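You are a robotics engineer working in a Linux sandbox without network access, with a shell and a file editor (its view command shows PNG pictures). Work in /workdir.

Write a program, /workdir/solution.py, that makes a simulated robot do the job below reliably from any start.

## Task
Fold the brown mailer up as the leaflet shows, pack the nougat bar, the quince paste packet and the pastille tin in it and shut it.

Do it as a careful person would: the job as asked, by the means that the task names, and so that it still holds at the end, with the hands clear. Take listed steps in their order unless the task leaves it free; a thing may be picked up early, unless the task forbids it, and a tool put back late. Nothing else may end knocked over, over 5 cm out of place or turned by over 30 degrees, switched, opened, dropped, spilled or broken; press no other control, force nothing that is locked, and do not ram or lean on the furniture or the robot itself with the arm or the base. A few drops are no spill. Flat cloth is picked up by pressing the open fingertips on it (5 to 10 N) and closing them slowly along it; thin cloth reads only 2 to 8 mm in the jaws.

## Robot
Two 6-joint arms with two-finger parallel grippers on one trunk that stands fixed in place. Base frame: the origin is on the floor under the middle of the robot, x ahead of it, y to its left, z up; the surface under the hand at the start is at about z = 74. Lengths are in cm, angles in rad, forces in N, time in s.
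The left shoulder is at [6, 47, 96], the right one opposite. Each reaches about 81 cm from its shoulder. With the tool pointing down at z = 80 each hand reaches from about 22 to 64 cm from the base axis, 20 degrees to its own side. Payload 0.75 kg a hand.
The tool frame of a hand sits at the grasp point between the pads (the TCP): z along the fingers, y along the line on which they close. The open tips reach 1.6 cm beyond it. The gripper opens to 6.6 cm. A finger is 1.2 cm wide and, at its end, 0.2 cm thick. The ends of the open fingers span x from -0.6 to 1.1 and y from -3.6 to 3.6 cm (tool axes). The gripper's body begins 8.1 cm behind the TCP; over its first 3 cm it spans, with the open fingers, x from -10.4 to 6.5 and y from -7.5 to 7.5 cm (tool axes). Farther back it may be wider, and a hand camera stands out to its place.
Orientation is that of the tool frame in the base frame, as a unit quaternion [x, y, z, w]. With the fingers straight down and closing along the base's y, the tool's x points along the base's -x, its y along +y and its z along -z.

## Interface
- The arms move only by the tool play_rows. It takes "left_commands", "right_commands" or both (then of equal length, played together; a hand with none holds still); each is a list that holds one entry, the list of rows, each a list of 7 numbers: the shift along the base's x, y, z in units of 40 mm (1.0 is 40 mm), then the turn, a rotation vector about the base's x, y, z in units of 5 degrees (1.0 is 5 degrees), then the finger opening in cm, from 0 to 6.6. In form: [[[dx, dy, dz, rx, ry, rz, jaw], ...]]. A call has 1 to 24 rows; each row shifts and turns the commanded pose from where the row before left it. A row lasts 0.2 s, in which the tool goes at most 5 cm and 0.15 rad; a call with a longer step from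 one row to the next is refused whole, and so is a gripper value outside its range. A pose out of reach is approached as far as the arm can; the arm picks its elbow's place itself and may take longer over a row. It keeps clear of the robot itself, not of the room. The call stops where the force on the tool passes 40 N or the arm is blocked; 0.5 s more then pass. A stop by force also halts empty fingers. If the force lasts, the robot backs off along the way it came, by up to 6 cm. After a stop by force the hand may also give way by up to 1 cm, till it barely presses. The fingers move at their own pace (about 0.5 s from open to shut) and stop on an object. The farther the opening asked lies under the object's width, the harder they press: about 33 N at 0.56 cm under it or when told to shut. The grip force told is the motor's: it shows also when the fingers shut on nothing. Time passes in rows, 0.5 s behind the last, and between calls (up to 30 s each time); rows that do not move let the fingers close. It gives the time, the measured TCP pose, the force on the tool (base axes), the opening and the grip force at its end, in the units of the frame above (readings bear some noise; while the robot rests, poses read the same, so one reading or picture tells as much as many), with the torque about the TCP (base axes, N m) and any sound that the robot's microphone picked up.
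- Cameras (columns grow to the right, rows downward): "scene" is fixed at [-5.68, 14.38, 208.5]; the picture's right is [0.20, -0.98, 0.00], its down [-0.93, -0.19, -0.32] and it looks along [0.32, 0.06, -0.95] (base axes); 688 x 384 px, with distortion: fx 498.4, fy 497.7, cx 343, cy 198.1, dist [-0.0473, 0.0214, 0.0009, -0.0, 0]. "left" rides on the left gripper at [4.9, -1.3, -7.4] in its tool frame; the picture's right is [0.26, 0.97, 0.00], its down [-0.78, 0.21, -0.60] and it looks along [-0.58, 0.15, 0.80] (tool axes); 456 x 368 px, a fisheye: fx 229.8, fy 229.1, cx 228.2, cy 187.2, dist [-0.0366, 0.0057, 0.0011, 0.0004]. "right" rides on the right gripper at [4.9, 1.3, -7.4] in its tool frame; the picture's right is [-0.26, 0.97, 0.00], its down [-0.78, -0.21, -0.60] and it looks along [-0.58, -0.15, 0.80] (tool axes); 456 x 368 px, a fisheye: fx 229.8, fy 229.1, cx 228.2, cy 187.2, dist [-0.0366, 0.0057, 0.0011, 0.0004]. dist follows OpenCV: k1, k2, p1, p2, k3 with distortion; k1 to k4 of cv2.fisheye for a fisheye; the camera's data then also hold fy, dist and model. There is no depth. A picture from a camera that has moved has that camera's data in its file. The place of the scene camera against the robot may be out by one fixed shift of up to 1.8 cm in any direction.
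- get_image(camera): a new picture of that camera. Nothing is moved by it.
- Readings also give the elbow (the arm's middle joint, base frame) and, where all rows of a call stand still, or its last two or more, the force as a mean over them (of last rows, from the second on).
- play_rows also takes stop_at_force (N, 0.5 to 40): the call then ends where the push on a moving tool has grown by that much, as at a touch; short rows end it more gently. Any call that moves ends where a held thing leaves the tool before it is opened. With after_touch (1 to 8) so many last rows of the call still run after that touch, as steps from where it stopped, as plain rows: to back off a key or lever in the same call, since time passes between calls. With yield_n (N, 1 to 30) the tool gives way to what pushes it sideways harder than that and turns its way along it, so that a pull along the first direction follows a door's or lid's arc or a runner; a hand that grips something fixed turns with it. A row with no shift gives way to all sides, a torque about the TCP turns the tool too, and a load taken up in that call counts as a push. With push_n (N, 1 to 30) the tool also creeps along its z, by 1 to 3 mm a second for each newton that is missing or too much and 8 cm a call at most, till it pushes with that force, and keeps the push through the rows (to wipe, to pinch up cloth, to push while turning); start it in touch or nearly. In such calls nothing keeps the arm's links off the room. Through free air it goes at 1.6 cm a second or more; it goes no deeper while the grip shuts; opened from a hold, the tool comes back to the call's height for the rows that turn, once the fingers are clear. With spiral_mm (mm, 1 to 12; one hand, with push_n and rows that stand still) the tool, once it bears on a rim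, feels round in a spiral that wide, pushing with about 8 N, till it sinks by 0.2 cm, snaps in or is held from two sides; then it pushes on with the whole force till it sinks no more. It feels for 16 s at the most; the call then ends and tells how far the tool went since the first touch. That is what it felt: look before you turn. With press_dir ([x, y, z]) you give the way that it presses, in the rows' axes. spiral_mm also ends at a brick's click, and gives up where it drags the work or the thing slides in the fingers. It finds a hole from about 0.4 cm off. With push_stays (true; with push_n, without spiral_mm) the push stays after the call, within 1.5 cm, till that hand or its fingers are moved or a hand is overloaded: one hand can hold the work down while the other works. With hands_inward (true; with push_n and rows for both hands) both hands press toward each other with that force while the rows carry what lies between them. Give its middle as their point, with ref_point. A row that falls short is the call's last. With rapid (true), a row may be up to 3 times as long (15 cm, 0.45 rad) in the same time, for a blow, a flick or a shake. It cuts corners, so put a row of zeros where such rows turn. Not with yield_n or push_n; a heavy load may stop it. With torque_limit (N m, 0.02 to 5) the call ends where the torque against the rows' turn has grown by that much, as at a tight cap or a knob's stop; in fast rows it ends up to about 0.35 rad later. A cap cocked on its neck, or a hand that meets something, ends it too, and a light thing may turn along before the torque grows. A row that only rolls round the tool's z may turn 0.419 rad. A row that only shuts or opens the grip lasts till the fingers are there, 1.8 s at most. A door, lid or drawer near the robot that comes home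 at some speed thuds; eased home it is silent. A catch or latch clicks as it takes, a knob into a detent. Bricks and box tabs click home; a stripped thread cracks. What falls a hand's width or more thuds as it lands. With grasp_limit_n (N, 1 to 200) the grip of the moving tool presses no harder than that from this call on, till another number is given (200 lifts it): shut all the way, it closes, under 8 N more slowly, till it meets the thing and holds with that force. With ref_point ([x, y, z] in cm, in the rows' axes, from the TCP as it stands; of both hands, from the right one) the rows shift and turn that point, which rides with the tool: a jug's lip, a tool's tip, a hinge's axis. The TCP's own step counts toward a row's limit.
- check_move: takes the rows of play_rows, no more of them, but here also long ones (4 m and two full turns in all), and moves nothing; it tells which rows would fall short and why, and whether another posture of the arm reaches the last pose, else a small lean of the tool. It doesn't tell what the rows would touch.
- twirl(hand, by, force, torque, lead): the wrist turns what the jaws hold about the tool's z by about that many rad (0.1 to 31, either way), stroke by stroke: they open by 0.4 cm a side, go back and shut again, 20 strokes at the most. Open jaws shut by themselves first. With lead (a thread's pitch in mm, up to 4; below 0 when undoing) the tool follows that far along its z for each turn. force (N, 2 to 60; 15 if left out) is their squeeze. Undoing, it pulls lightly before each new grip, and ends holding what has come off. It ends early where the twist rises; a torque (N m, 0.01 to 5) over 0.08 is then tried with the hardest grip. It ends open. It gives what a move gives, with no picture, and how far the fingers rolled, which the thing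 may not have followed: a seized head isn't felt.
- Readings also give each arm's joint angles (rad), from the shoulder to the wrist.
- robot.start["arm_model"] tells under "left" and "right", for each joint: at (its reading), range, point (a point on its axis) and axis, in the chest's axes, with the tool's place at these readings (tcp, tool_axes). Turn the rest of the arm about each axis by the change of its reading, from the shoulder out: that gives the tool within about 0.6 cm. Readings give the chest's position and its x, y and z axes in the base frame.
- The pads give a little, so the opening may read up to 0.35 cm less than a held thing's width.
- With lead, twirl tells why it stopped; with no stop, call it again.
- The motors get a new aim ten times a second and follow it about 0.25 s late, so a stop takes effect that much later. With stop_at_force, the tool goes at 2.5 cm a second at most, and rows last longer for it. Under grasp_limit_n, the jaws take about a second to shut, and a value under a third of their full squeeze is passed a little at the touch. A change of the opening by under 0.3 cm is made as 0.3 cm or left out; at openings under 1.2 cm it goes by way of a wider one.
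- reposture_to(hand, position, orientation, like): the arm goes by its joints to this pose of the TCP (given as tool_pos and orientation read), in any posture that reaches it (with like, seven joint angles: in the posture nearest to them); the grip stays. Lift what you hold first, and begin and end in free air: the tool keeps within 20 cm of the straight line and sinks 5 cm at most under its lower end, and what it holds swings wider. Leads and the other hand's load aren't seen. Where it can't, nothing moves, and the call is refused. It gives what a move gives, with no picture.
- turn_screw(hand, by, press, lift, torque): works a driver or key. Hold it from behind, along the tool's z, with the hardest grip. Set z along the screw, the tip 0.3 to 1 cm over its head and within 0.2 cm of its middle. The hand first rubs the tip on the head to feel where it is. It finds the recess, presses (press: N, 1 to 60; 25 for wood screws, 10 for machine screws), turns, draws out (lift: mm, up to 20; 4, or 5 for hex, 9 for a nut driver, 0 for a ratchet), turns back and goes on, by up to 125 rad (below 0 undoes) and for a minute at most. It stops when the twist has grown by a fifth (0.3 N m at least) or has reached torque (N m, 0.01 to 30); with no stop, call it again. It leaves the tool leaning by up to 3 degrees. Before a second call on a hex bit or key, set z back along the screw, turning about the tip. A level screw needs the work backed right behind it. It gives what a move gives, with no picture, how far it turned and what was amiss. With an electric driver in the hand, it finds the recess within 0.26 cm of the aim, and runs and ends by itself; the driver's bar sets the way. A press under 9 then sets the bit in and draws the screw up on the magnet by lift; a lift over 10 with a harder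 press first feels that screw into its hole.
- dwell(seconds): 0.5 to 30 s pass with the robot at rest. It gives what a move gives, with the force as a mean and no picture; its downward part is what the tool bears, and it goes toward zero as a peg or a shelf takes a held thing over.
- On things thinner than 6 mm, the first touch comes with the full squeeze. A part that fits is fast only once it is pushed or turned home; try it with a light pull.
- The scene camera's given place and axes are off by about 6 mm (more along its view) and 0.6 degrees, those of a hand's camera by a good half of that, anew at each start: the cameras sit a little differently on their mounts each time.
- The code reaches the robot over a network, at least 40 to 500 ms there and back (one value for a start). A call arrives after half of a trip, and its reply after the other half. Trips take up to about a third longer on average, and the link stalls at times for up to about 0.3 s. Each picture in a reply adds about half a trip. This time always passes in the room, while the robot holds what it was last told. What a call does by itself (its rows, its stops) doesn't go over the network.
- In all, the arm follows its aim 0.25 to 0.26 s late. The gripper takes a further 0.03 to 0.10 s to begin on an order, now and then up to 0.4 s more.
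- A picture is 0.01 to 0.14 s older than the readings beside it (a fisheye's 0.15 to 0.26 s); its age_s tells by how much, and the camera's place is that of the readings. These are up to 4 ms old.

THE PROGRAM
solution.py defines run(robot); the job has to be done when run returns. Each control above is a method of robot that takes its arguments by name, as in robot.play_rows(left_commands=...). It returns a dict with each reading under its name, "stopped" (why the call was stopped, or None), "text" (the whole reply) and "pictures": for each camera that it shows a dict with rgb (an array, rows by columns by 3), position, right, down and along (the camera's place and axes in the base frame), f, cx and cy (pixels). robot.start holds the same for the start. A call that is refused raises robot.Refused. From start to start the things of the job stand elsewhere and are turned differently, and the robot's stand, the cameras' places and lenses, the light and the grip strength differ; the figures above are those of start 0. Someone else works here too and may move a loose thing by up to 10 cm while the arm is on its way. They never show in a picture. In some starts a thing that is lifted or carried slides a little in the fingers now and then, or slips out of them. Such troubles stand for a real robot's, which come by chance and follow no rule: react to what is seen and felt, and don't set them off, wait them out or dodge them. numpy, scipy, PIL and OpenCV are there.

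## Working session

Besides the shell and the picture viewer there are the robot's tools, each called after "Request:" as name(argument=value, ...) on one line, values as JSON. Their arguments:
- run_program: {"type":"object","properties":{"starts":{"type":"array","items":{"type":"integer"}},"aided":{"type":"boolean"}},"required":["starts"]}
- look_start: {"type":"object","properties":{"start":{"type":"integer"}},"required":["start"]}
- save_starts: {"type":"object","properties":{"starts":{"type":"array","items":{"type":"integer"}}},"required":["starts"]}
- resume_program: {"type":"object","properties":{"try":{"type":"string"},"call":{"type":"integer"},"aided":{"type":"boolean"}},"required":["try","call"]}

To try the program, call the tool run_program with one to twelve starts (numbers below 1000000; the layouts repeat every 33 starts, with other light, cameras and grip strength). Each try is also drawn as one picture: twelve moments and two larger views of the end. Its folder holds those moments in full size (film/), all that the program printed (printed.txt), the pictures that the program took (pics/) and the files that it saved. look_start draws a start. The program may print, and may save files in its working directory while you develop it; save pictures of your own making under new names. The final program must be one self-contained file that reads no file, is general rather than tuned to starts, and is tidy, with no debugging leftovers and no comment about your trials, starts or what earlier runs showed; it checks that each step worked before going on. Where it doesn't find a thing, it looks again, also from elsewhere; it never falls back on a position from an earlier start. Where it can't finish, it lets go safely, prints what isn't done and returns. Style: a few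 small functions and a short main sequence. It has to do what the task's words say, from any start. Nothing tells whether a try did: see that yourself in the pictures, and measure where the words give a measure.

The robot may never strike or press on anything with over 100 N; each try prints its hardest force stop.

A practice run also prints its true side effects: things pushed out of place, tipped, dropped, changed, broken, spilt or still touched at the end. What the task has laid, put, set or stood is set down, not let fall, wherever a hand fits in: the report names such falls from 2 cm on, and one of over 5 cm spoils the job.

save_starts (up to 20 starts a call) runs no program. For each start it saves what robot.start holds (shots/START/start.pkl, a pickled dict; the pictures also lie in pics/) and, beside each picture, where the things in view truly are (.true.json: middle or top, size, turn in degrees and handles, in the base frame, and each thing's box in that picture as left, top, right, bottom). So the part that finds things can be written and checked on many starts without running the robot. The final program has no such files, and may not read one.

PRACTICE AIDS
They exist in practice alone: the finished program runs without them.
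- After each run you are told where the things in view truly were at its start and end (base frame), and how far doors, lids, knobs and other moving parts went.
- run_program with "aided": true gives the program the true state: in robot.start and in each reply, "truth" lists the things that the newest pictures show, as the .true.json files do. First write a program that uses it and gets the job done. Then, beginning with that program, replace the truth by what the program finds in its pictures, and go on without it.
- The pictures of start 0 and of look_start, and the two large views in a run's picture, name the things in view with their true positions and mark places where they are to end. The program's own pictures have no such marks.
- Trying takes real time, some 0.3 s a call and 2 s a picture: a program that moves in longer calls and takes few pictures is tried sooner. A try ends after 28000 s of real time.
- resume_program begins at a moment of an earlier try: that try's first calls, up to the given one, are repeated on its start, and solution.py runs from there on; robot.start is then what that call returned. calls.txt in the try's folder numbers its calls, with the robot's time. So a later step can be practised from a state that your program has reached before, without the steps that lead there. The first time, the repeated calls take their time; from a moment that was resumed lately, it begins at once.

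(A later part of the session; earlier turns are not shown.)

```bash
cd /workdir; wc -l motion.py vision.py hands.py steps.py dev.py exp.py look1.py mk.py; cat motion.py
```

```text
  237 motion.py
  284 vision.py
  137 hands.py
  581 steps.py
   72 dev.py
   30 exp.py
   73 look1.py
    9 mk.py
 1423 total
import re
from contextlib import suppress
from itertools import zip_longest

import numpy as np
import cv2
from scipy.optimize import least_squares
from scipy.spatial.transform import Rotation as Rot

X, Y, Z = np.eye(3)
HANDS = ('left', 'right')
JOINTS = [0, 1, 3, 4, 5, 6]                 # the readings list one joint that is fixed
TIP = np.array([0.4, 0.0, 1.55])            # middle of the fingers' ends, in tool axes
SLACK = np.array([0.003, 0.016, 0.008, 0.002, 0.005, 0.002])   # lag of each joint by friction, rad
STIFF = np.array([350, 265, 227, 60, 60, 30]) * 100            # of each joint, N cm per rad
BULK = np.array([(-0.8, 7.5, -9.7), (-0.8, -7.5, -9.7), (-10.8, 0, -9.7), (6.1, 0, -9.7)])   # the gripper's body, from TIP
STAND = (17.5, 83.8)                        # how far ahead and how high the robot's stand reaches


class Failed(Exception):
    pass


def unit(v):
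    return np.asarray(v, float) / np.linalg.norm(v)


def turn(axis, deg):
    return cv2.Rodrigues(unit(axis) * np.radians(deg))[0]


def frame(z, y):
    z = unit(z)
    y = unit(y - z * np.dot(y, z))
    return np.column_stack([np.cross(y, z), y, z])


def rotvec(R):
    return Rot.from_matrix(R).as_rotvec()


class Arm:
    """Kinematics of one arm, and what it was last told."""

    def __init__(self, start, hand):
        model, chest = start['arm_model'][hand], np.array(start['chest position'])
        self.q0 = np.array(model['at'])[JOINTS]
        self.range = np.array(model['range'])[JOINTS]
        self.points = np.array(model['point'])[JOINTS] + chest
        self.axes = np.array([unit(model['axis'][j]) for j in JOINTS])
        self.cross = [np.cross(np.eye(3), a) for a in self.axes]
        self.R0 = Rot.from_matrix(np.array(model['tool_axes']).T).as_matrix()
        self.tip0 = np.array(model['tcp']) + chest + self.R0 @ TIP
        self.hand = hand
        self.zero = np.zeros(6)             # true joint angles less their readings
        self.read(start)
        self.forget()

    def read(self, reply):
        R = Rot.from_quat(reply[self.hand + '_orientation']).as_matrix()
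        q = np.array(reply[self.hand + '_joint angles'])[JOINTS]
        self.q = self.ik(reply[self.hand + '_tool_pos'] + R @ TIP, R, q)[0] if abs(q[4]) > 0.3 else q
        self.opening = reply[self.hand + '_opening']
        self.force = np.array(reply[self.hand + '_force'])

    def fk(self, q):
        R, t, points, axes = np.eye(3), np.zeros(3), [], []
        for a, K, p, d in zip(self.axes, self.cross, self.points, q - self.q0):
            points.append(R @ p + t)
            axes.append(R @ a)
            step = np.eye(3) + np.sin(d) * K + (1 - np.cos(d)) * K @ K
            t, R = t + R @ (p - step @ p), R @ step
        tip, axes = R @ self.tip0 + t, np.array(axes)
        return tip, R @ self.R0, np.vstack([np.cross(axes, tip - np.array(points)).T, axes.T])

    def ik(self, tip, R, q):
        for _ in range(60):
            p, S, J = self.fk(q)
            miss = np.r_[tip - p, 20 * rotvec(R @ S.T)]
            if np.abs(miss).max() < 2e-3:
                break
            J[3:] *= 20
            d = np.linalg.solve(J.T @ J + 0.05 * np.eye(6), J.T @ miss)
            q = q + d * min(1, 0.3 / np.abs(d).max())
        return q, np.abs(miss).max()

    def posture(self, tip, R):
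        """Joint angles for a pose, with the wrist bent the usual way; None if it is out of reach."""
        for roll, spin in ((0, 0), (0, 2), (0, -2), (1.5, -1), (-1.5, 1)):
            q, miss = self.ik(tip, R, np.array([0.8 if self.hand == 'right' else -0.8, 0.5, 1.3, roll, 1.2, spin]))
            if q[4] < 0:
                q = q * [1, 1, 1, 1, -1, 1] + [0, 0, 0, np.pi, 0, np.pi]
            q = (q + np.pi) % (2 * np.pi) - np.pi
            if miss < 0.1 and self.allows(q, 0.03):
                return q
        return None

    def fits(self, tip, R):
        """Whether a pose is within reach, off the wrist's dead point and clear of the robot's stand."""
        if any(x < STAND[0] - 3 * (z > STAND[1]) for x, _, z in tip + BULK @ R.T):
            return False
        q = self.posture(tip, R)
        return q is not None and q[4] > 0.25 and self.allows(q, 0.07)

    def allows(self, q, margin=0):
        return np.all(q - self.zero > self.range[:, 0] + margin) and np.all(q - self.zero < self.range[:, 1] - margin)

    def pose(self):
        return self.fk(self.q + self.zero)[:2]

    def forget(self):
        """Take the command to lie where the arm is, as it does at the start and after a stop."""
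        self.told = self.goal = self.turned = self.q    # the command, the same less friction, and where it last turned
        self.way = np.zeros(6)
        self.aim = (*self.pose(), min(6.6, self.opening), np.zeros(3))

    def settle(self):
        """In free air the readings tell where the command lies."""
        sliding = np.abs(self.goal - self.turned) > 0.01
        self.told = self.q + np.where(sliding, SLACK * self.way, np.clip(self.told - self.q, -SLACK, SLACK))
        self.goal = self.q

    def solve(self, poses):
        """Joint readings for these true poses, plus what the soft joints give under each push."""
        q, goals = self.q + self.zero, []
        for tip, R, _, push in poses:
            q, miss = self.ik(tip, R, q)
            if miss > 0.3 or not self.allows(q):
                raise Failed(f'the {self.hand} hand cannot reach {np.round(tip)} {miss:.1f} {q.round(2)}')
            goals.append(q - self.zero + push @ self.fk(q)[2][:3] / STIFF)
        return goals

    def rows(self, goals, poses):
        """Rows that lead the rubbing joints through these goals."""
        rows, (p0, R0, _) = [], self.fk(self.told)
        for goal, pose in zip(goals, poses):
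            change = goal - self.goal
            moved = (np.abs(change) > 0.003) | (change * self.way > 0)
            self.turned = np.where(moved & (change * self.way <= 0), self.goal, self.turned)
            self.way, self.goal = np.where(moved, np.sign(change), self.way), np.where(moved, goal, self.goal)
            self.told, self.aim = goal + SLACK * self.way, pose
            p, R, _ = self.fk(self.told)
            shift, spin = (p - R @ TIP) - (p0 - R0 @ TIP), rotvec(R @ R0.T)
            cut = min(1, 4.9 / (np.linalg.norm(shift) + 1e-9), 0.148 / (np.linalg.norm(spin) + 1e-9))
            rows.append([float(v) for v in (*shift * cut / 4, *np.degrees(spin) * cut / 5, np.clip(pose[2], 0, 6.6))])
            R1 = Rot.from_rotvec(spin * cut).as_matrix() @ R0
            p0, R0 = p0 - R0 @ TIP + shift * cut + R1 @ TIP, R1
        self.told = self.ik(p0, R0, self.told)[0]
        return rows


def spread(paths, step, angle):
    """Cut the hands' paths into common steps."""
    n = max(map(len, paths.values()))
    paths = {h: p + [p[-1]] * (n - len(p)) for h, p in paths.items()}
    out = {h: [] for h in paths}
    for k in range(1, n):
        legs = {h: (p[k - 1], p[k], rotvec(p[k][1] @ p[k - 1][1].T)) for h, p in paths.items()}
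        size = max(max(np.linalg.norm(b[0] - a[0]) / step, np.linalg.norm(w) / angle, np.linalg.norm(b[3] - a[3]) / 6)
                   for a, b, w in legs.values())
        for t in np.linspace(0, 1, 1 + max(1, int(size + 0.999)))[1:]:
            for h, (a, b, w) in legs.items():
                tip, jaw, push = (a[i] + (b[i] - a[i]) * t for i in (0, 2, 3))
                out[h].append((tip, Rot.from_rotvec(w * t).as_matrix() @ a[1], jaw, push))
    return out


class Body:
    """Both arms, moved by the true poses of their fingertips."""

    def __init__(self, robot):
        self.robot = robot
        self.arm = {h: Arm(robot.start, h) for h in HANDS}
        self.heard = ''

    def note(self, reply):
        for arm in self.arm.values():
            arm.read(reply)
        self.heard += reply['text']

    def move(self, paths, step=2.5, angle=0.11, rest=0, free=False, may_stop=False, **options):
        """Take each hand through its waypoints (tip, R, jaw, push); None or a missing item stays as it was."""
        full = {h: [self.arm[h].aim] for h in paths}
        for h, path in paths.items():
            for point in path:
                full[h].append(tuple(a if b is None else b for a, b in zip_longest(full[h][-1], point)))
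        poses = {h: p + p[-1:] * rest for h, p in spread(full, step, angle).items()}
        goals = {h: self.arm[h].solve(p) for h, p in poses.items()}
        k = 0
        while k < len(next(iter(poses.values()))):
            rows = {h + '_commands': [self.arm[h].rows(goals[h][k:k + 24], poses[h][k:k + 24])] for h in paths}
            reply = self.robot.play_rows(**rows, **options)
            self.note(reply)
            stop = reply['stopped'] or 'out of reach' * ('out of reach' in reply['text'])
            if stop:
                self.regain(paths, HANDS if reply['stopped'] else paths)
            if stop: print('  STOP', stop[:90])  #dev
            if slip := re.search(r'row (\d+).*left the tool', stop):    # card slides through the fingers all the time
                k += int(slip[1])
            elif not stop:
                k += 24
            elif may_stop:
                return
            else:
                raise Failed(f'a move was stopped: {stop}')
        for h in paths if free else ():
            self.arm[h].settle()

    def regain(self, moving, cancelled):
        """A stop cancels the commands of both hands: give an idle hand its push back."""
        pushes = {h: [self.arm[h].aim] for h in cancelled if h not in moving and self.arm[h].aim[3].any()}
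        for hand in cancelled:
            self.arm[hand].forget()
        if pushes:
            self.move(pushes, may_stop=True)

    def grip(self, hand, jaw, **options):
        """Move the fingers alone. With the wrist bent under a load the robot reports a stop, which does no harm."""
        self.move({hand: [(None, None, jaw)]}, may_stop=True, **options)
        self.arm[hand].aim = (*self.arm[hand].aim[:2], jaw, self.arm[hand].aim[3])

    def travel(self, paths, **options):
        """A quick move through free air."""
        self.move({h: self.swing(h, *path[0][:3]) + path[1:] for h, path in paths.items()},
                  step=4, angle=0.14, rest=1, free=True, **options)

    def swing(self, hand, tip, R, jaw):
        """Waypoints to a pose by way of the joints, so that the wrist turns the way it can."""
        arm = self.arm[hand]
        q0, q1 = arm.q + arm.zero, arm.posture(tip, R)
        if q1 is None:
            raise Failed(f'the {hand} hand cannot reach {np.round(tip)}')
        path = []
        for t in np.linspace(0, 1, int(np.abs(q1 - q0).max() / 0.1) + 2)[1:]:
            p, S, _ = arm.fk(q0 + t * (q1 - q0))
            path.append((np.r_[p[:2], max(p[2], arm.aim[0][2] * (1 - t) + tip[2] * t)], S, jaw))
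        return path
```

```bash
cd /workdir; cat vision.py; echo ------; cat look1.py
```

```text
TABLE = 74.0
CARD = 0.27
THICK = 1.6                                 # of all three goods
GOODS = {                                   # length, width, range of hue, least saturation
    'pastille tin': (7.2, 4.8, (240, 290), 0.22),
    'quince paste packet': (8.5, 4.5, (5, 29), 0.36),
    'nougat bar': (11, 3.6, (40, 66), 0.45)}
CELL = 0.2
GRID = np.stack(np.meshgrid(np.arange(6, 86, CELL), np.arange(-64, 72, CELL), [0.0]), -1)[:, :, 0]


def panels():
    """The blank's panels as (parent, outline), in cm with u to the right and v toward the lid.

    Outlines run anticlockwise and begin with their crease."""
    found = {
        'base': (None, [(-9.33, -5.65), (9.33, -5.65), (9.33, 5.65), (-9.33, 5.65)]),
        'front': ('base', [(9, -5.65), (-9, -5.65), (-9, -12.1), (9, -12.1)]),
        'back': ('base', [(-9, 5.65), (9, 5.65), (9, 12.14), (-9, 12.14)]),
        'lid': ('back', [(-8.25, 12.14), (8.25, 12.14), (8.25, 23.1), (-8.25, 23.1)]),
        'tuck': ('lid', [(-7.85, 23.1), (7.85, 23.1), (7.75, 27.6), (7.1, 28.7), (5.9, 29.15), (-5.9, 29.15),
                         (-7.1, 28.7), (-7.75, 27.6)])}
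    ear = [(9, 12.0), (9, 6.0), (14.35, 6.05), (14.35, 10.35), (12.2, 11.7)]
    half = {
        'outer': ('base', [(9.33, 5.8), (9.33, -5.8), (15.84, -5.8), (15.84, 5.8)]),
        'top': ('outer', [(15.84, 5.45), (15.84, -5.45), (16.5, -5.45), (16.5, 5.45)]),
        'inner': ('top', [(16.5, 5.4), (16.5, -5.4), (22.92, -5.1), (22.92, 5.1)]),
        'front ear': ('front', [(u, -v) for u, v in ear[1::-1] + ear[:1:-1]]),
        'back ear': ('back', ear),
        'wing': ('lid', [(8.25, 22.65), (8.25, 12.55), (9.5, 12.7), (10.6, 13.3), (11.9, 14.3), (13, 15.7),
                         (13.9, 17.1), (13.9, 20.6)])}
    for name, (parent, outline) in half.items():
        mirrored = [(-u, v) for u, v in outline[1::-1] + outline[:1:-1]]
        for side, points in (('right ', outline), ('left ', mirrored)):
            found[side + name] = (side + parent if parent in half else parent, points)
    return {name: (parent, np.array(points, float)) for name, (parent, points) in found.items()}


PANELS = panels()
CREASES = list(PANELS)[1:]


def rim(outline, gap=0.5):
    """Points along an outline, with the outward normal at each."""
    points, normals = [], []
    for a, b in zip(outline, np.roll(outline, -1, 0)):
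        n = max(1, int(np.linalg.norm(b - a) / gap))
        t = unit(b - a)
        points += [(*(a + (b - a) * (k + 0.5) / n), 0) for k in range(n)]
        normals += [(t[1], -t[0], 0)] * n
    return np.array(points), np.array(normals)


RIMS = {name: rim(outline) for name, (_, outline) in PANELS.items()}


def fold(x):
    """Where each panel lies, as (R, t) for points of the flat blank, given the pose and the creases in x."""
    u, v, z, yaw = x['pose']
    place = {'base': (turn(Z, yaw), np.array([u, v, z]))}
    for name in CREASES:
        parent, outline = PANELS[name]
        R, t = place[parent]
        hinge, bend = np.array([*outline[0], CARD / 2]), turn([*(outline[1] - outline[0]), 0], x[name])
        place[name] = R @ bend, t + R @ (hinge - bend @ hinge)
    return place


def cast(place, eye, points):
    """The first panel on the way from the eye to each point: how far (1 is at the point), and its normal."""
    near, normal = np.full(len(points), np.inf), np.zeros((len(points), 3))
    for name, (R, t) in place.items():
        outline = PANELS[name][1]
        origin, rays = (eye - t) @ R, (points - eye) @ R
        far = (CARD / 2 - origin[2]) / (rays[:, 2] + 1e-12)
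        hits = origin[:2] + rays[:, :2] * far[:, None]
        edges = np.roll(outline, -1, 0) - outline
        inward = np.c_[-edges[:, 1], edges[:, 0]] / np.linalg.norm(edges, axis=1)[:, None]
        first = np.all(hits @ inward.T > (outline * inward).sum(1) - 0.12, axis=1) & (far > 0) & (far < near)
        near[first], normal[first] = far[first], R[:, 2]
    return near, normal


def grey(picture):
    """The colour that grey things have in this camera."""
    pixels = np.asarray(picture['rgb'], np.float32)[::3, ::3].reshape(-1, 3)
    pixels = pixels[(pixels.min(1) > 45) & (pixels.max(1) < 250)]
    tints, tint = np.log(pixels / pixels[:, 1:2]), np.zeros(3, np.float32)
    for width in (0.25, 0.15, 0.1, 0.06, 0.06):
        tint = np.median(tints[np.abs(tints - tint).max(1) < width], 0)
    return np.exp(tint)


class View:
    """One picture, with the readings that place its camera."""

    def __init__(self, name, picture, arm=None, tint=1):
        self.name, self.data, self.arm = name, picture, arm
        self.at = np.array(picture['position'], float)
        self.axes = np.array([picture[k] for k in ('right', 'down', 'along')], float).T
        self.rgb = cv2.GaussianBlur(np.asarray(picture['rgb'], np.float32) / tint, (0, 0), 0.7)
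        self.light = self.rgb.mean(-1)
        self.warm = (self.rgb[..., 0] - self.rgb[..., 2]) / (self.rgb.sum(-1) + 15)
        if arm:
            self.q, self.opening = arm.q, arm.opening
            tip, R, _ = arm.fk(arm.q)
            self.at, self.axes = (self.at - tip) @ R, R.T @ self.axes

    def camera(self, x):
        """The camera's place and axes in the base frame."""
        if not self.arm:
            return self.at + x['scene'][:3], Rot.from_rotvec(x['scene'][3:]).as_matrix() @ self.axes
        tip, R, _ = self.arm.fk(self.q + x[self.name + ' joints'])
        return tip + R @ (self.at + x[self.name + ' mount']), R @ self.axes

    def project(self, camera, points):
        a, b, depth = np.moveaxis((points - camera[0]) @ camera[1], -1, 0)
        k = self.data['dist']
        if self.data['model'] == 'fisheye':
            r = np.hypot(a, b) + 1e-9
            t = np.arctan2(r, depth)
            scale = t * np.polyval([k[3], k[2], k[1], k[0], 1], t * t) / r
            a, b = a * scale, b * scale
        else:
            a, b = a / depth, b / depth
            r2 = a * a + b * b
            scale = np.polyval([k[4], k[1], k[0], 1], r2)
            a, b = (a * scale + 2 * k[2] * a * b + k[3] * (r2 + 2 * a * a),
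                    b * scale + 2 * k[3] * a * b + k[2] * (r2 + 2 * b * b))
        return np.stack([a * self.data['f'] + self.data['cx'], b * self.data['fy'] + self.data['cy']], -1)

    def overhead(self, x, z):
        """Hue, saturation and value of the level z, on the cells of GRID; black where it is out of sight."""
        camera, points = self.camera(x), GRID + z * Z
        pixels = self.project(camera, points).astype(np.float32)
        sight = points - camera[0]
        pixels[sight @ camera[1][:, 2] < 0.5 * np.linalg.norm(sight, axis=-1)] = -9
        return cv2.cvtColor(cv2.remap(self.rgb / 255, pixels, None, cv2.INTER_LINEAR), cv2.COLOR_RGB2HSV)

    def across(self, camera, points, along, outward):
        """The pixels of points on an edge, and the edge's outward normal in the picture."""
        pixels = self.project(camera, points)
        t = self.project(camera, points + 0.05 * along) - pixels
        normal = t[:, ::-1] * [1, -1] / (np.linalg.norm(t, axis=1)[:, None] + 1e-9)
        out = ((self.project(camera, points + 0.05 * outward) - pixels) * normal).sum(1)
        return pixels, normal * np.where(out < 0, -1, 1)[:, None]

    def profiles(self, image, pixels, normal, reach):
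        """The image just inside and just outside of each place up to `reach` pixels across an edge."""
        steps = np.arange(-reach - 1.5, reach + 1.6, 0.5)
        grid = (pixels[:, None] + normal[:, None] * steps[:, None]).astype(np.float32)
        values = cv2.remap(image, grid[..., 0], grid[..., 1], cv2.INTER_LINEAR)
        return steps[3:-3], values[:, :-6], values[:, 6:]


def find_good(view, x, name):
    """A good's middle, its turn, and by how much its outline is off the true size; None if it doesn't show."""
    length, width, hues, least = GOODS[name]
    masks = [cv2.morphologyEx(cv2.inRange(view.overhead(x, z), (hues[0], least, 0.12), (hues[1], 1, 2)),
                              cv2.MORPH_CLOSE, np.ones((5, 5))) for z in (TABLE, TABLE + THICK)]
    mask = cv2.morphologyEx(masks[0] & masks[1], cv2.MORPH_OPEN, np.ones((4, 4)))
    found = []
    for outline in cv2.findContours(mask, cv2.RETR_EXTERNAL, cv2.CHAIN_APPROX_SIMPLE)[0]:
        middle, size, yaw = cv2.minAreaRect(outline)
        off = CELL * (np.sort(size) + 1) - (width, length)
        if cv2.contourArea(outline) * CELL ** 2 > 0.25 * length * width and off.max() < 2.5:
            found.append((GRID[0, 0] + CELL * np.array([*middle, 0]), yaw + 90 * (size[1] > size[0]), np.abs(off).max()))
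    return min(found, key=lambda f: f[2], default=None)


def find_blank(views, x):
    """The pose at which the flat blank covers the most brown and the least bare table."""
    votes = 0
    for view in views:
        hue, saturation, value = np.moveaxis(view.overhead(x, TABLE), -1, 0)
        votes += (value > 0.22) * np.where((abs(hue - 34) < 7) & (abs(saturation - 0.36) < 0.15), 1, -1.0 * (value > 0.33))
    votes, cell, best = cv2.resize(np.float32(votes), None, fx=0.25, fy=0.25, interpolation=cv2.INTER_AREA), 4 * CELL, []
    for yaw in range(-180, 180, 4):
        stamp = np.zeros((81, 81), np.float32)
        for _, outline in PANELS.values():
            cv2.fillConvexPoly(stamp, np.int32(np.round(outline @ turn(Z, yaw)[:2, :2].T / cell + 40)), 1)
        _, score, _, cells = cv2.minMaxLoc(cv2.filter2D(votes, -1, stamp, borderType=cv2.BORDER_CONSTANT))
        best.append((score, *(GRID[0, 0, :2] + cell * (np.array(cells) + 0.375)), TABLE, yaw))
    return np.array(max(best)[1:])


def finger_edges(opening):
    """Points on the outline of the two fingers' ends from TIP, the way along it and the way out of it."""
    found = []
    for s in (-1, 1):
        near, far = (np.array([x, s * (opening / 2 - 0.07), 1.35]) - TIP for x in (0.98, -0.04))
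        for p, along, out, span in ((far, near - far, (0, -s, 1), np.linspace(0.2, 0.8, 7)),
                                    (near, (0.18, s * 0.5, -1), (1, s, 0), np.linspace(0.3, 3, 9)),
                                    (far, (-0.35, s * 0.09, -1), (-1, -s, 0), np.linspace(0.3, 3, 9))):
            found += [(p + np.array(along) * t, along, out) for t in span]
    return np.array(found, float).transpose(1, 0, 2)


def camera_mount(views):
    """How far a hand's camera sits off its stated place, from where the open fingers show."""
    shift = np.zeros(3)
    for reach in (24, 16, 10, 5, 3):
        found = []
        for view in views:
            points, along, out = finger_edges(view.opening)
            pixels, normal = view.across((view.at + shift, view.axes), points, along, out)
            steps, inside, outside = view.profiles(view.light, pixels, normal, reach)
            step = (outside - inside) / (outside + inside + 60)
            good = step.max(1) > 0.05
            found.append((view, points[good], (pixels + normal * steps[step.argmax(1), None])[good], normal[good]))

        def misses(s):
            return np.concatenate([((v.project((v.at + s, v.axes), p) - seen) * n).sum(1) for v, p, seen, n in found] + [s])
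        shift = least_squares(misses, shift, loss='cauchy', f_scale=max(0.6, reach / 5)).x
    return shift


def card_edges(view, x, reach, names=PANELS):
    """Match the panels' edges that should show with steps of colour or shade in the picture.

    Gives for each edge point its panel, its place on the blank, the matched pixel, the normal there and a weight."""
    place, camera = fold(x), view.camera(x)
    which = np.concatenate([[list(PANELS).index(n)] * len(RIMS[n][0]) for n in names])
    flat, out = (np.vstack([RIMS[n][k] for n in names]) for k in (0, 1))
    R, t = (np.array([place[n][k] for n in PANELS])[which] for k in (0, 1))
    out, face = np.einsum('nij,nj->ni', R, out), R[:, :, 2]
    sight = np.einsum('nij,nj->ni', R, flat) + t - camera[0]
    flat[:, 2] = CARD * (((sight * out).sum(1) > 0) == ((sight * face).sum(1) < 0))
    points = np.einsum('nij,nj->ni', R, flat) + t
    along, distance = np.cross(face, out), np.linalg.norm(sight, axis=1)
    aside = np.cross(sight, along)
    aside *= (np.sign((aside * out).sum(1)) / np.linalg.norm(aside, axis=1))[:, None]
    pixels, normal = view.across(camera, points, along, aside)
    behind, other = cast(place, camera[0], points + aside * 0.4)
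    hidden = (1 - cast(place, camera[0], points + aside * 0.2)[0]) * distance > 0.8
    free, stepped = np.isinf(behind), np.abs((other * face).sum(1)) < 0.87
    steps, inside, outside = view.profiles(view.warm, pixels, normal, reach)
    _, lit, beyond = view.profiles(view.light, pixels, normal, reach)
    card = (inside > 0.07) & (inside < 0.33) & (lit > 25)
    colour = (inside - outside) / 0.05 * (outside < 0.11) * (beyond > 0.62 * lit)
    shade = np.abs(lit - beyond) / (lit + beyond + 10) / 0.04 * (outside > 0.07) * (outside < 0.33)
    score = np.where(free[:, None], colour, shade) * card
    best = (np.minimum(score, 4 + 0.1 * score) * (1 - 0.3 * (steps / reach) ** 2)).argmax(1)
    shown = ~hidden & (free | stepped) & (view.profiles(view.light, pixels, normal, 0)[1][:, 0] > 12)
    weight = (score[np.arange(len(best)), best] > 1) * np.where(free, 1, 0.4)
    return [a[shown] for a in (which, flat, pixels + normal * steps[best, None], normal, weight)]


def fit(views, x, spread, reaches=(14, 8, 4, 2.5)):
    """Adjust the entries of x that `spread` names, with their uncertainties, till the model lies on the pictures.

    Gives the new x and the number of edge points that agree with it."""
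    sizes = np.cumsum([np.size(x[k]) for k in spread])[:-1]
    scale = np.concatenate([np.broadcast_to(s, np.size(x[k])) for k, s in spread.items()])

    def state(d):
        return {**x, **{k: x[k] + part.reshape(np.shape(x[k])) for k, part in zip(spread, np.split(d * scale, sizes))}}

    def misses(d):
        y = state(d)
        place = fold(y)
        R, t = (np.array([place[n][k] for n in PANELS]) for k in (0, 1))
        return np.concatenate([((view.project(view.camera(y), np.einsum('nij,nj->ni', R[which], flat) + t[which])
                                 - seen) * normal).sum(1) for view, (which, flat, seen, normal, _) in found])

    d = np.zeros(len(scale))
    for reach in reaches:
        found = [(view, card_edges(view, state(d), reach)) for view in views]
        weight = np.concatenate([edges[4] for _, edges in found])
        miss = misses(d)
        J = np.array([(misses(d + step) - miss) / 0.01 for step in np.eye(len(d)) * 0.01]).T
        start, width = d, reach
        for _ in range(12):
            width = max(0.8, reach / 6, width * 0.7)
            trust = 0.15 * weight / (1 + ((miss + J @ (d - start)) / width) ** 2) ** 2 / width
            d = np.linalg.solve(J.T * trust @ J + np.eye(len(d)), J.T * trust @ (J @ start - miss))
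    return state(d), int(((np.abs(misses(d)) < 1.5) & (weight > 0)).sum())


def unknown():
    x = {name: 0.0 for name in CREASES}
    for hand in HANDS:
        x.update({hand + ' joints': np.zeros(6), hand + ' mount': np.zeros(3)})
    return {**x, 'scene': np.zeros(6), 'pose': np.array([0, 0, TABLE, 0.0])}
------
BORDERS = {name: np.vstack([np.linspace((*a, CARD / 2), (*b, CARD / 2), 1 + int(np.linalg.norm(b - a) / 4), False)
                            for a, b in zip(outline, np.roll(outline, -1, 0))]) for name, (_, outline) in PANELS.items()}
CUTS = {name: points[normals @ normals[0] < 0.9] + (0, 0, CARD / 2) for name, (points, normals) in RIMS.items()}


class Evidence:
    """What speaks for card in each pixel of a view, in square cm, and what for a cut edge."""

    def __init__(self, view, x):
        self.view, self.camera = view, view.camera(x)
        hue, shade = cv2.cvtColor(view.rgb, cv2.COLOR_RGB2HSV)[..., 0], np.log(view.light + 15)
        card = (view.warm > 0.07) & (view.warm < 0.3) & (view.light > 20) & (np.abs(hue - 34) < 9)
        bare = (np.abs(view.warm) < 0.06) * np.clip((view.light / np.median(view.light[card]) - 0.65) / 0.3, 0, 1)
        if view.arm:                        # the fingers hide what they like
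            points, along, _ = finger_edges(view.opening)
            for k in (7, 32):
                corners = points[[k, k + 9, k + 9, k]] + along[[k, k + 9, k + 9, k]] * [[-0.3], [-0.3], [8], [8]]
                cv2.fillPoly(bare, [np.int32(view.project((view.at + x[view.name + ' mount'], view.axes), corners))], 0)
        self.card = (1.1 * card - 0.1 - 0.7 * bare) * (np.linalg.norm(x['pose'][:3] - self.camera[0]) / view.data['f']) ** 2
        contrast = np.minimum(np.abs(shade - cv2.GaussianBlur(shade, (0, 0), 2)) / 0.04, 1)
        self.edge = cv2.GaussianBlur(contrast * card * bool(view.arm), (0, 0), 1.4)

    def match(self, outlines, edges):
        mask = np.zeros(self.card.shape, np.uint8)
        pixels = np.clip(self.view.project(self.camera, np.vstack([*outlines, edges])), -900, 1500).astype(np.float32)
        *outlines, edges = np.split(pixels, np.cumsum([len(o) for o in outlines]))
        for outline in outlines:
            cv2.fillPoly(mask, [np.int32(outline * 16)], 1, cv2.LINE_4, 4)
        return cv2.mean(self.card, mask)[0] * cv2.countNonZero(mask) + 1.5 * cv2.remap(self.edge, edges[None], None, cv2.INTER_LINEAR).sum()


def climb(score, x, moves, sizes):
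    """Pattern search: make each of the moves, in shrinking sizes, for as long as that raises the score."""
    best = score(x)
    for size in sizes:
        for _ in range(6):
            before = best
            for move in moves:
                for sign in (size, -size):
                    y = {**x, **{k: x[k] + sign * np.array(d) for k, d in move.items()}}
                    if (value := score(y)) > best:
                        x, best = y, value
                        break
            if best < before + 1:
                break
    return x


SLIDES = [{'pose': d} for d in ((1, 0, 0, 0), (0, 1, 0, 0), (0, 0, 0, 4), (0, 0.5, 0, -4), (0, 0.5, 0, 4))]


def locate(views, x, now):
    """The mailer's pose and creases, which were x before a step and should be `now` after it."""
    evidence = [Evidence(v, x) for v in views]
    fast = [k for h in HANDS if x[h + ' top'] > 45 for k in CREASES if k in ('front', 'back') or h in k and 'wing' not in k]
    loose = [k for k in CREASES if k in now or abs(x[k]) > 30 and k not in fast]
    bends = [{k: 8} for k in loose] + [{'back': 8, 'lid': -12}] * ('back' in loose and 'lid' in loose)

    def score(y):
        place = fold(y)
        outlines = [BORDERS[k] @ R.T + t for k, (R, t) in place.items()]
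        edges = np.vstack([y['pose'][:3]] + [CUTS[k] @ place[k][0].T + place[k][1] for k in loose if 'ear' in k])
        odd = sum(min(abs(y[k] - x[k]), abs(y[k] - now.get(k, x[k]))) for k in loose)
        return sum(e.match(outlines, edges) for e in evidence) - ODD * odd

    y = max((climb(score, y, SLIDES, (4, 2, 1, 0.4)) for y in [{**x, **now}] + [x] * bool(now)), key=score)
    y = climb(score, y, SLIDES + bends, (1, 0.4))
    for k in sorted(now, key=CREASES.index):
        y = max(({**y, k: a} for a in [y[k], now[k], *np.arange(min(x[k], now[k]) - 20, max(x[k], now[k]) + 20, 4)]), key=score)
    y = climb(score, y, SLIDES + bends, (1, 0.4, 0.2))
    z, support = fit(views, y, {'pose': [0.4, 0.4, 0.001, 1.5], **dict.fromkeys(loose, 2.0)}, (6, 4, 2.5))
    return y, z, support, loose
ODD=0.15
```

```bash
cd /workdir; cat hands.py
```

```text
SIDE = {'left': -1, 'right': 1}
OTHER = {'left': 'right', 'right': 'left'}
FIRST = np.array([31.5, -0.3, TABLE, -98])  # poses of the mailer at which both hands reach what they work on
SECOND = np.array([38.7, 1, TABLE, -93])
THIRD = np.array([33.5, -0.5, TABLE, -90])
WATCH = np.array([18.5, -1, 15])            # where a hand waits, in the mailer's frame


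def tool(lean, tilt, eye=-Y):
    """Tool axes: the fingers lean `tilt` degrees off the vertical toward `lean`, the camera is on the side `eye`."""
    z = unit([*lean, 0]) * np.sin(np.radians(tilt)) - Z * np.cos(np.radians(tilt))
    return frame(z, np.cross(z, eye))


def polar(r, deg):
    return r * np.array([np.cos(np.radians(deg)), np.sin(np.radians(deg))])


def apart(p, q):
    return np.hypot(p[0] - q[0], p[1] - q[1])


def finger(point, R, jaw, side):
    """The waypoint that puts the tip of the finger toward `side` on a point."""
    return np.asarray(point, float) - R[:, 1] * np.sign(R[:, 1] @ side) * jaw / 2, R, jaw


class Hands(Body):
    """Moves in the mailer's frame. Points are given for the right hand, and mirrored for the left."""

    def __init__(self, robot):
        super().__init__(robot)
        self.x, self.latched, self.again = unknown(), [], 0
        self.tint = {camera: grey(picture) for camera, picture in robot.start['pictures'].items()}

    def axes(self, hand):
        return turn(Z, self.x['pose'][3]) * [SIDE[hand], 1, 1]

    def at(self, hand):
        return (self.arm[hand].pose()[0] - self.x['pose'][:3]) @ self.axes(hand)

    def aim(self, hand):
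        return (self.arm[hand].aim[0] - self.x['pose'][:3]) @ self.axes(hand)

    def placed(self, hand, path):
        B, out = self.axes(hand), []
        for p, R, jaw, push in (tuple(w) + (None,) * (4 - len(w)) for w in path):
            out.append((None if p is None else self.x['pose'][:3] + B @ p,
                        None if R is None else B @ R * [1, SIDE[hand], 1], jaw, None if push is None else B @ push))
        return out

    def go(self, hand, *path, **how):
        self.move({hand: self.placed(hand, path)}, **how)

    def fly(self, hand, *path):
        self.travel({hand: self.placed(hand, path)})

    def wait(self, seconds):
        self.note(self.robot.dwell(seconds=seconds))

    def view(self, camera):
        return View(camera, self.picture(camera), self.arm.get(camera), self.tint[camera])

    def picture(self, camera):
        reply = self.robot.get_image(camera=camera)
        self.heard += reply['text']
        return reply['pictures'][camera]

    def look(self, *hands, now={}):
        """Find the mailer again: roughly from above, then closely with these hands' cameras."""
        views = [self.view(c) for c in ('scene', *hands)]
        self.x, _ = fit(views[:1], self.x, {'pose': [2, 2, 0.001, 6]}, (12, 7, 4, 2.5))
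        self.x, support = fit(views, self.x, {'pose': [0.5, 0.5, 0.001, 1.5]}, (8, 4, 2.5))
        return support

    def calibrate(self):
        """Find the flat blank, and from pictures of it the offsets of the joints and the cameras."""
        views, self.x['pose'] = [], FIRST
        for point, R in (((13, -3, 12), tool((-1, 0), 5)), ((17, 6, 7), tool((-1, 0), 40)),
                         ((14, 0, 10), tool((-1, 0.5), 15, (1, 0, 0)))):
            self.travel({h: self.placed(h, [(point, R, 6.6)]) for h in HANDS})
            views += [self.view(h) for h in HANDS]
        for hand in HANDS:
            self.x[hand + ' mount'] = camera_mount([v for v in views if v.name == hand])
        above = self.view('scene')
        self.x['pose'] = find_blank(views + [above], self.x)
        self.x, support = fit(views, self.x, {'pose': [2, 2, 0.001, 4], 'left joints': 0.03, 'right joints': 0.03},
                              (30, 20, 12, 6, 3, 2.5))
        for hand, arm in self.arm.items():
            arm.zero = self.x[hand + ' joints']
            arm.aim = arm.pose() + arm.aim[2:]
        self.x, _ = fit([above], self.x, {'scene': [1.3, 1.3, 1.3, 0.01, 0.01, 0.01]}, (16, 10, 6, 3, 2.5))
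        return support

    def hold(self, hand, u, v, R, force=18):
        """Press the card on the table with the shut fingers, and keep it so."""
        self.fly(hand, ((u, v, 10), R, 0), ((u, v, 3),))
        self.go(hand, ((u, v, 0.4),), (None, None, None, -force * Z), step=1.2)

    def holds(self, hand):
        return self.arm[hand].aim[3].any()

    def check_pinch(self, hand, what, least=0.1):
        if not least < self.arm[hand].opening < 1.6:
            raise Failed(f'the {hand} hand has not got the {what}')

    def let_go(self, hand, jaw=4):
        """Open a pinch and draw the fingers off along themselves."""
        self.go(hand, (None, None, None, 0 * Z), may_stop=True)
        self.grip(hand, jaw, grasp_limit_n=200, rest=1)
        tip, R = self.arm[hand].aim[:2]
        self.move({hand: [(tip - 8 * R[:, 2],)]}, free=True)

    def back_off(self):
        """Free both hands from whatever they were at."""
        for hand, arm in self.arm.items():
            with suppress(Failed):
                if arm.opening < 6 or self.at(hand)[2] < 12:
                    self.let_go(hand, min(6.6, arm.opening + 2.5 * (arm.opening > 0.1)))

    def away(self, *hands):
        """Lift hands off the work, and take them to their own sides, from where their cameras see the mailer."""
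        lifts = {}
        for hand in hands:
            u, v, z = self.aim(hand)
            if z < 13 or self.holds(hand):
                lifts[hand] = self.placed(hand, [(None, None, None, 0 * Z), ((u + 0.3, v, z + 1.5),), ((u + 2, v, max(z + 2, 14)),)])
        with suppress(Failed):
            if lifts:
                self.move(lifts, free=True)
        paths = {h: self.placed(h, [(WATCH, tool((-1, 0), 22), 6.6)]) for h in hands if np.linalg.norm(self.aim(h) - WATCH) > 2}
        if paths:
            self.travel(paths)

    def aside(self, hand):
        """Take a hand high up to its own side, where it is in nobody's way."""
        self.travel({hand: [(np.array([34, -SIDE[hand] * 36, TABLE + 24]), tool((0, SIDE[hand]), 8, X), 6.6)]})
```

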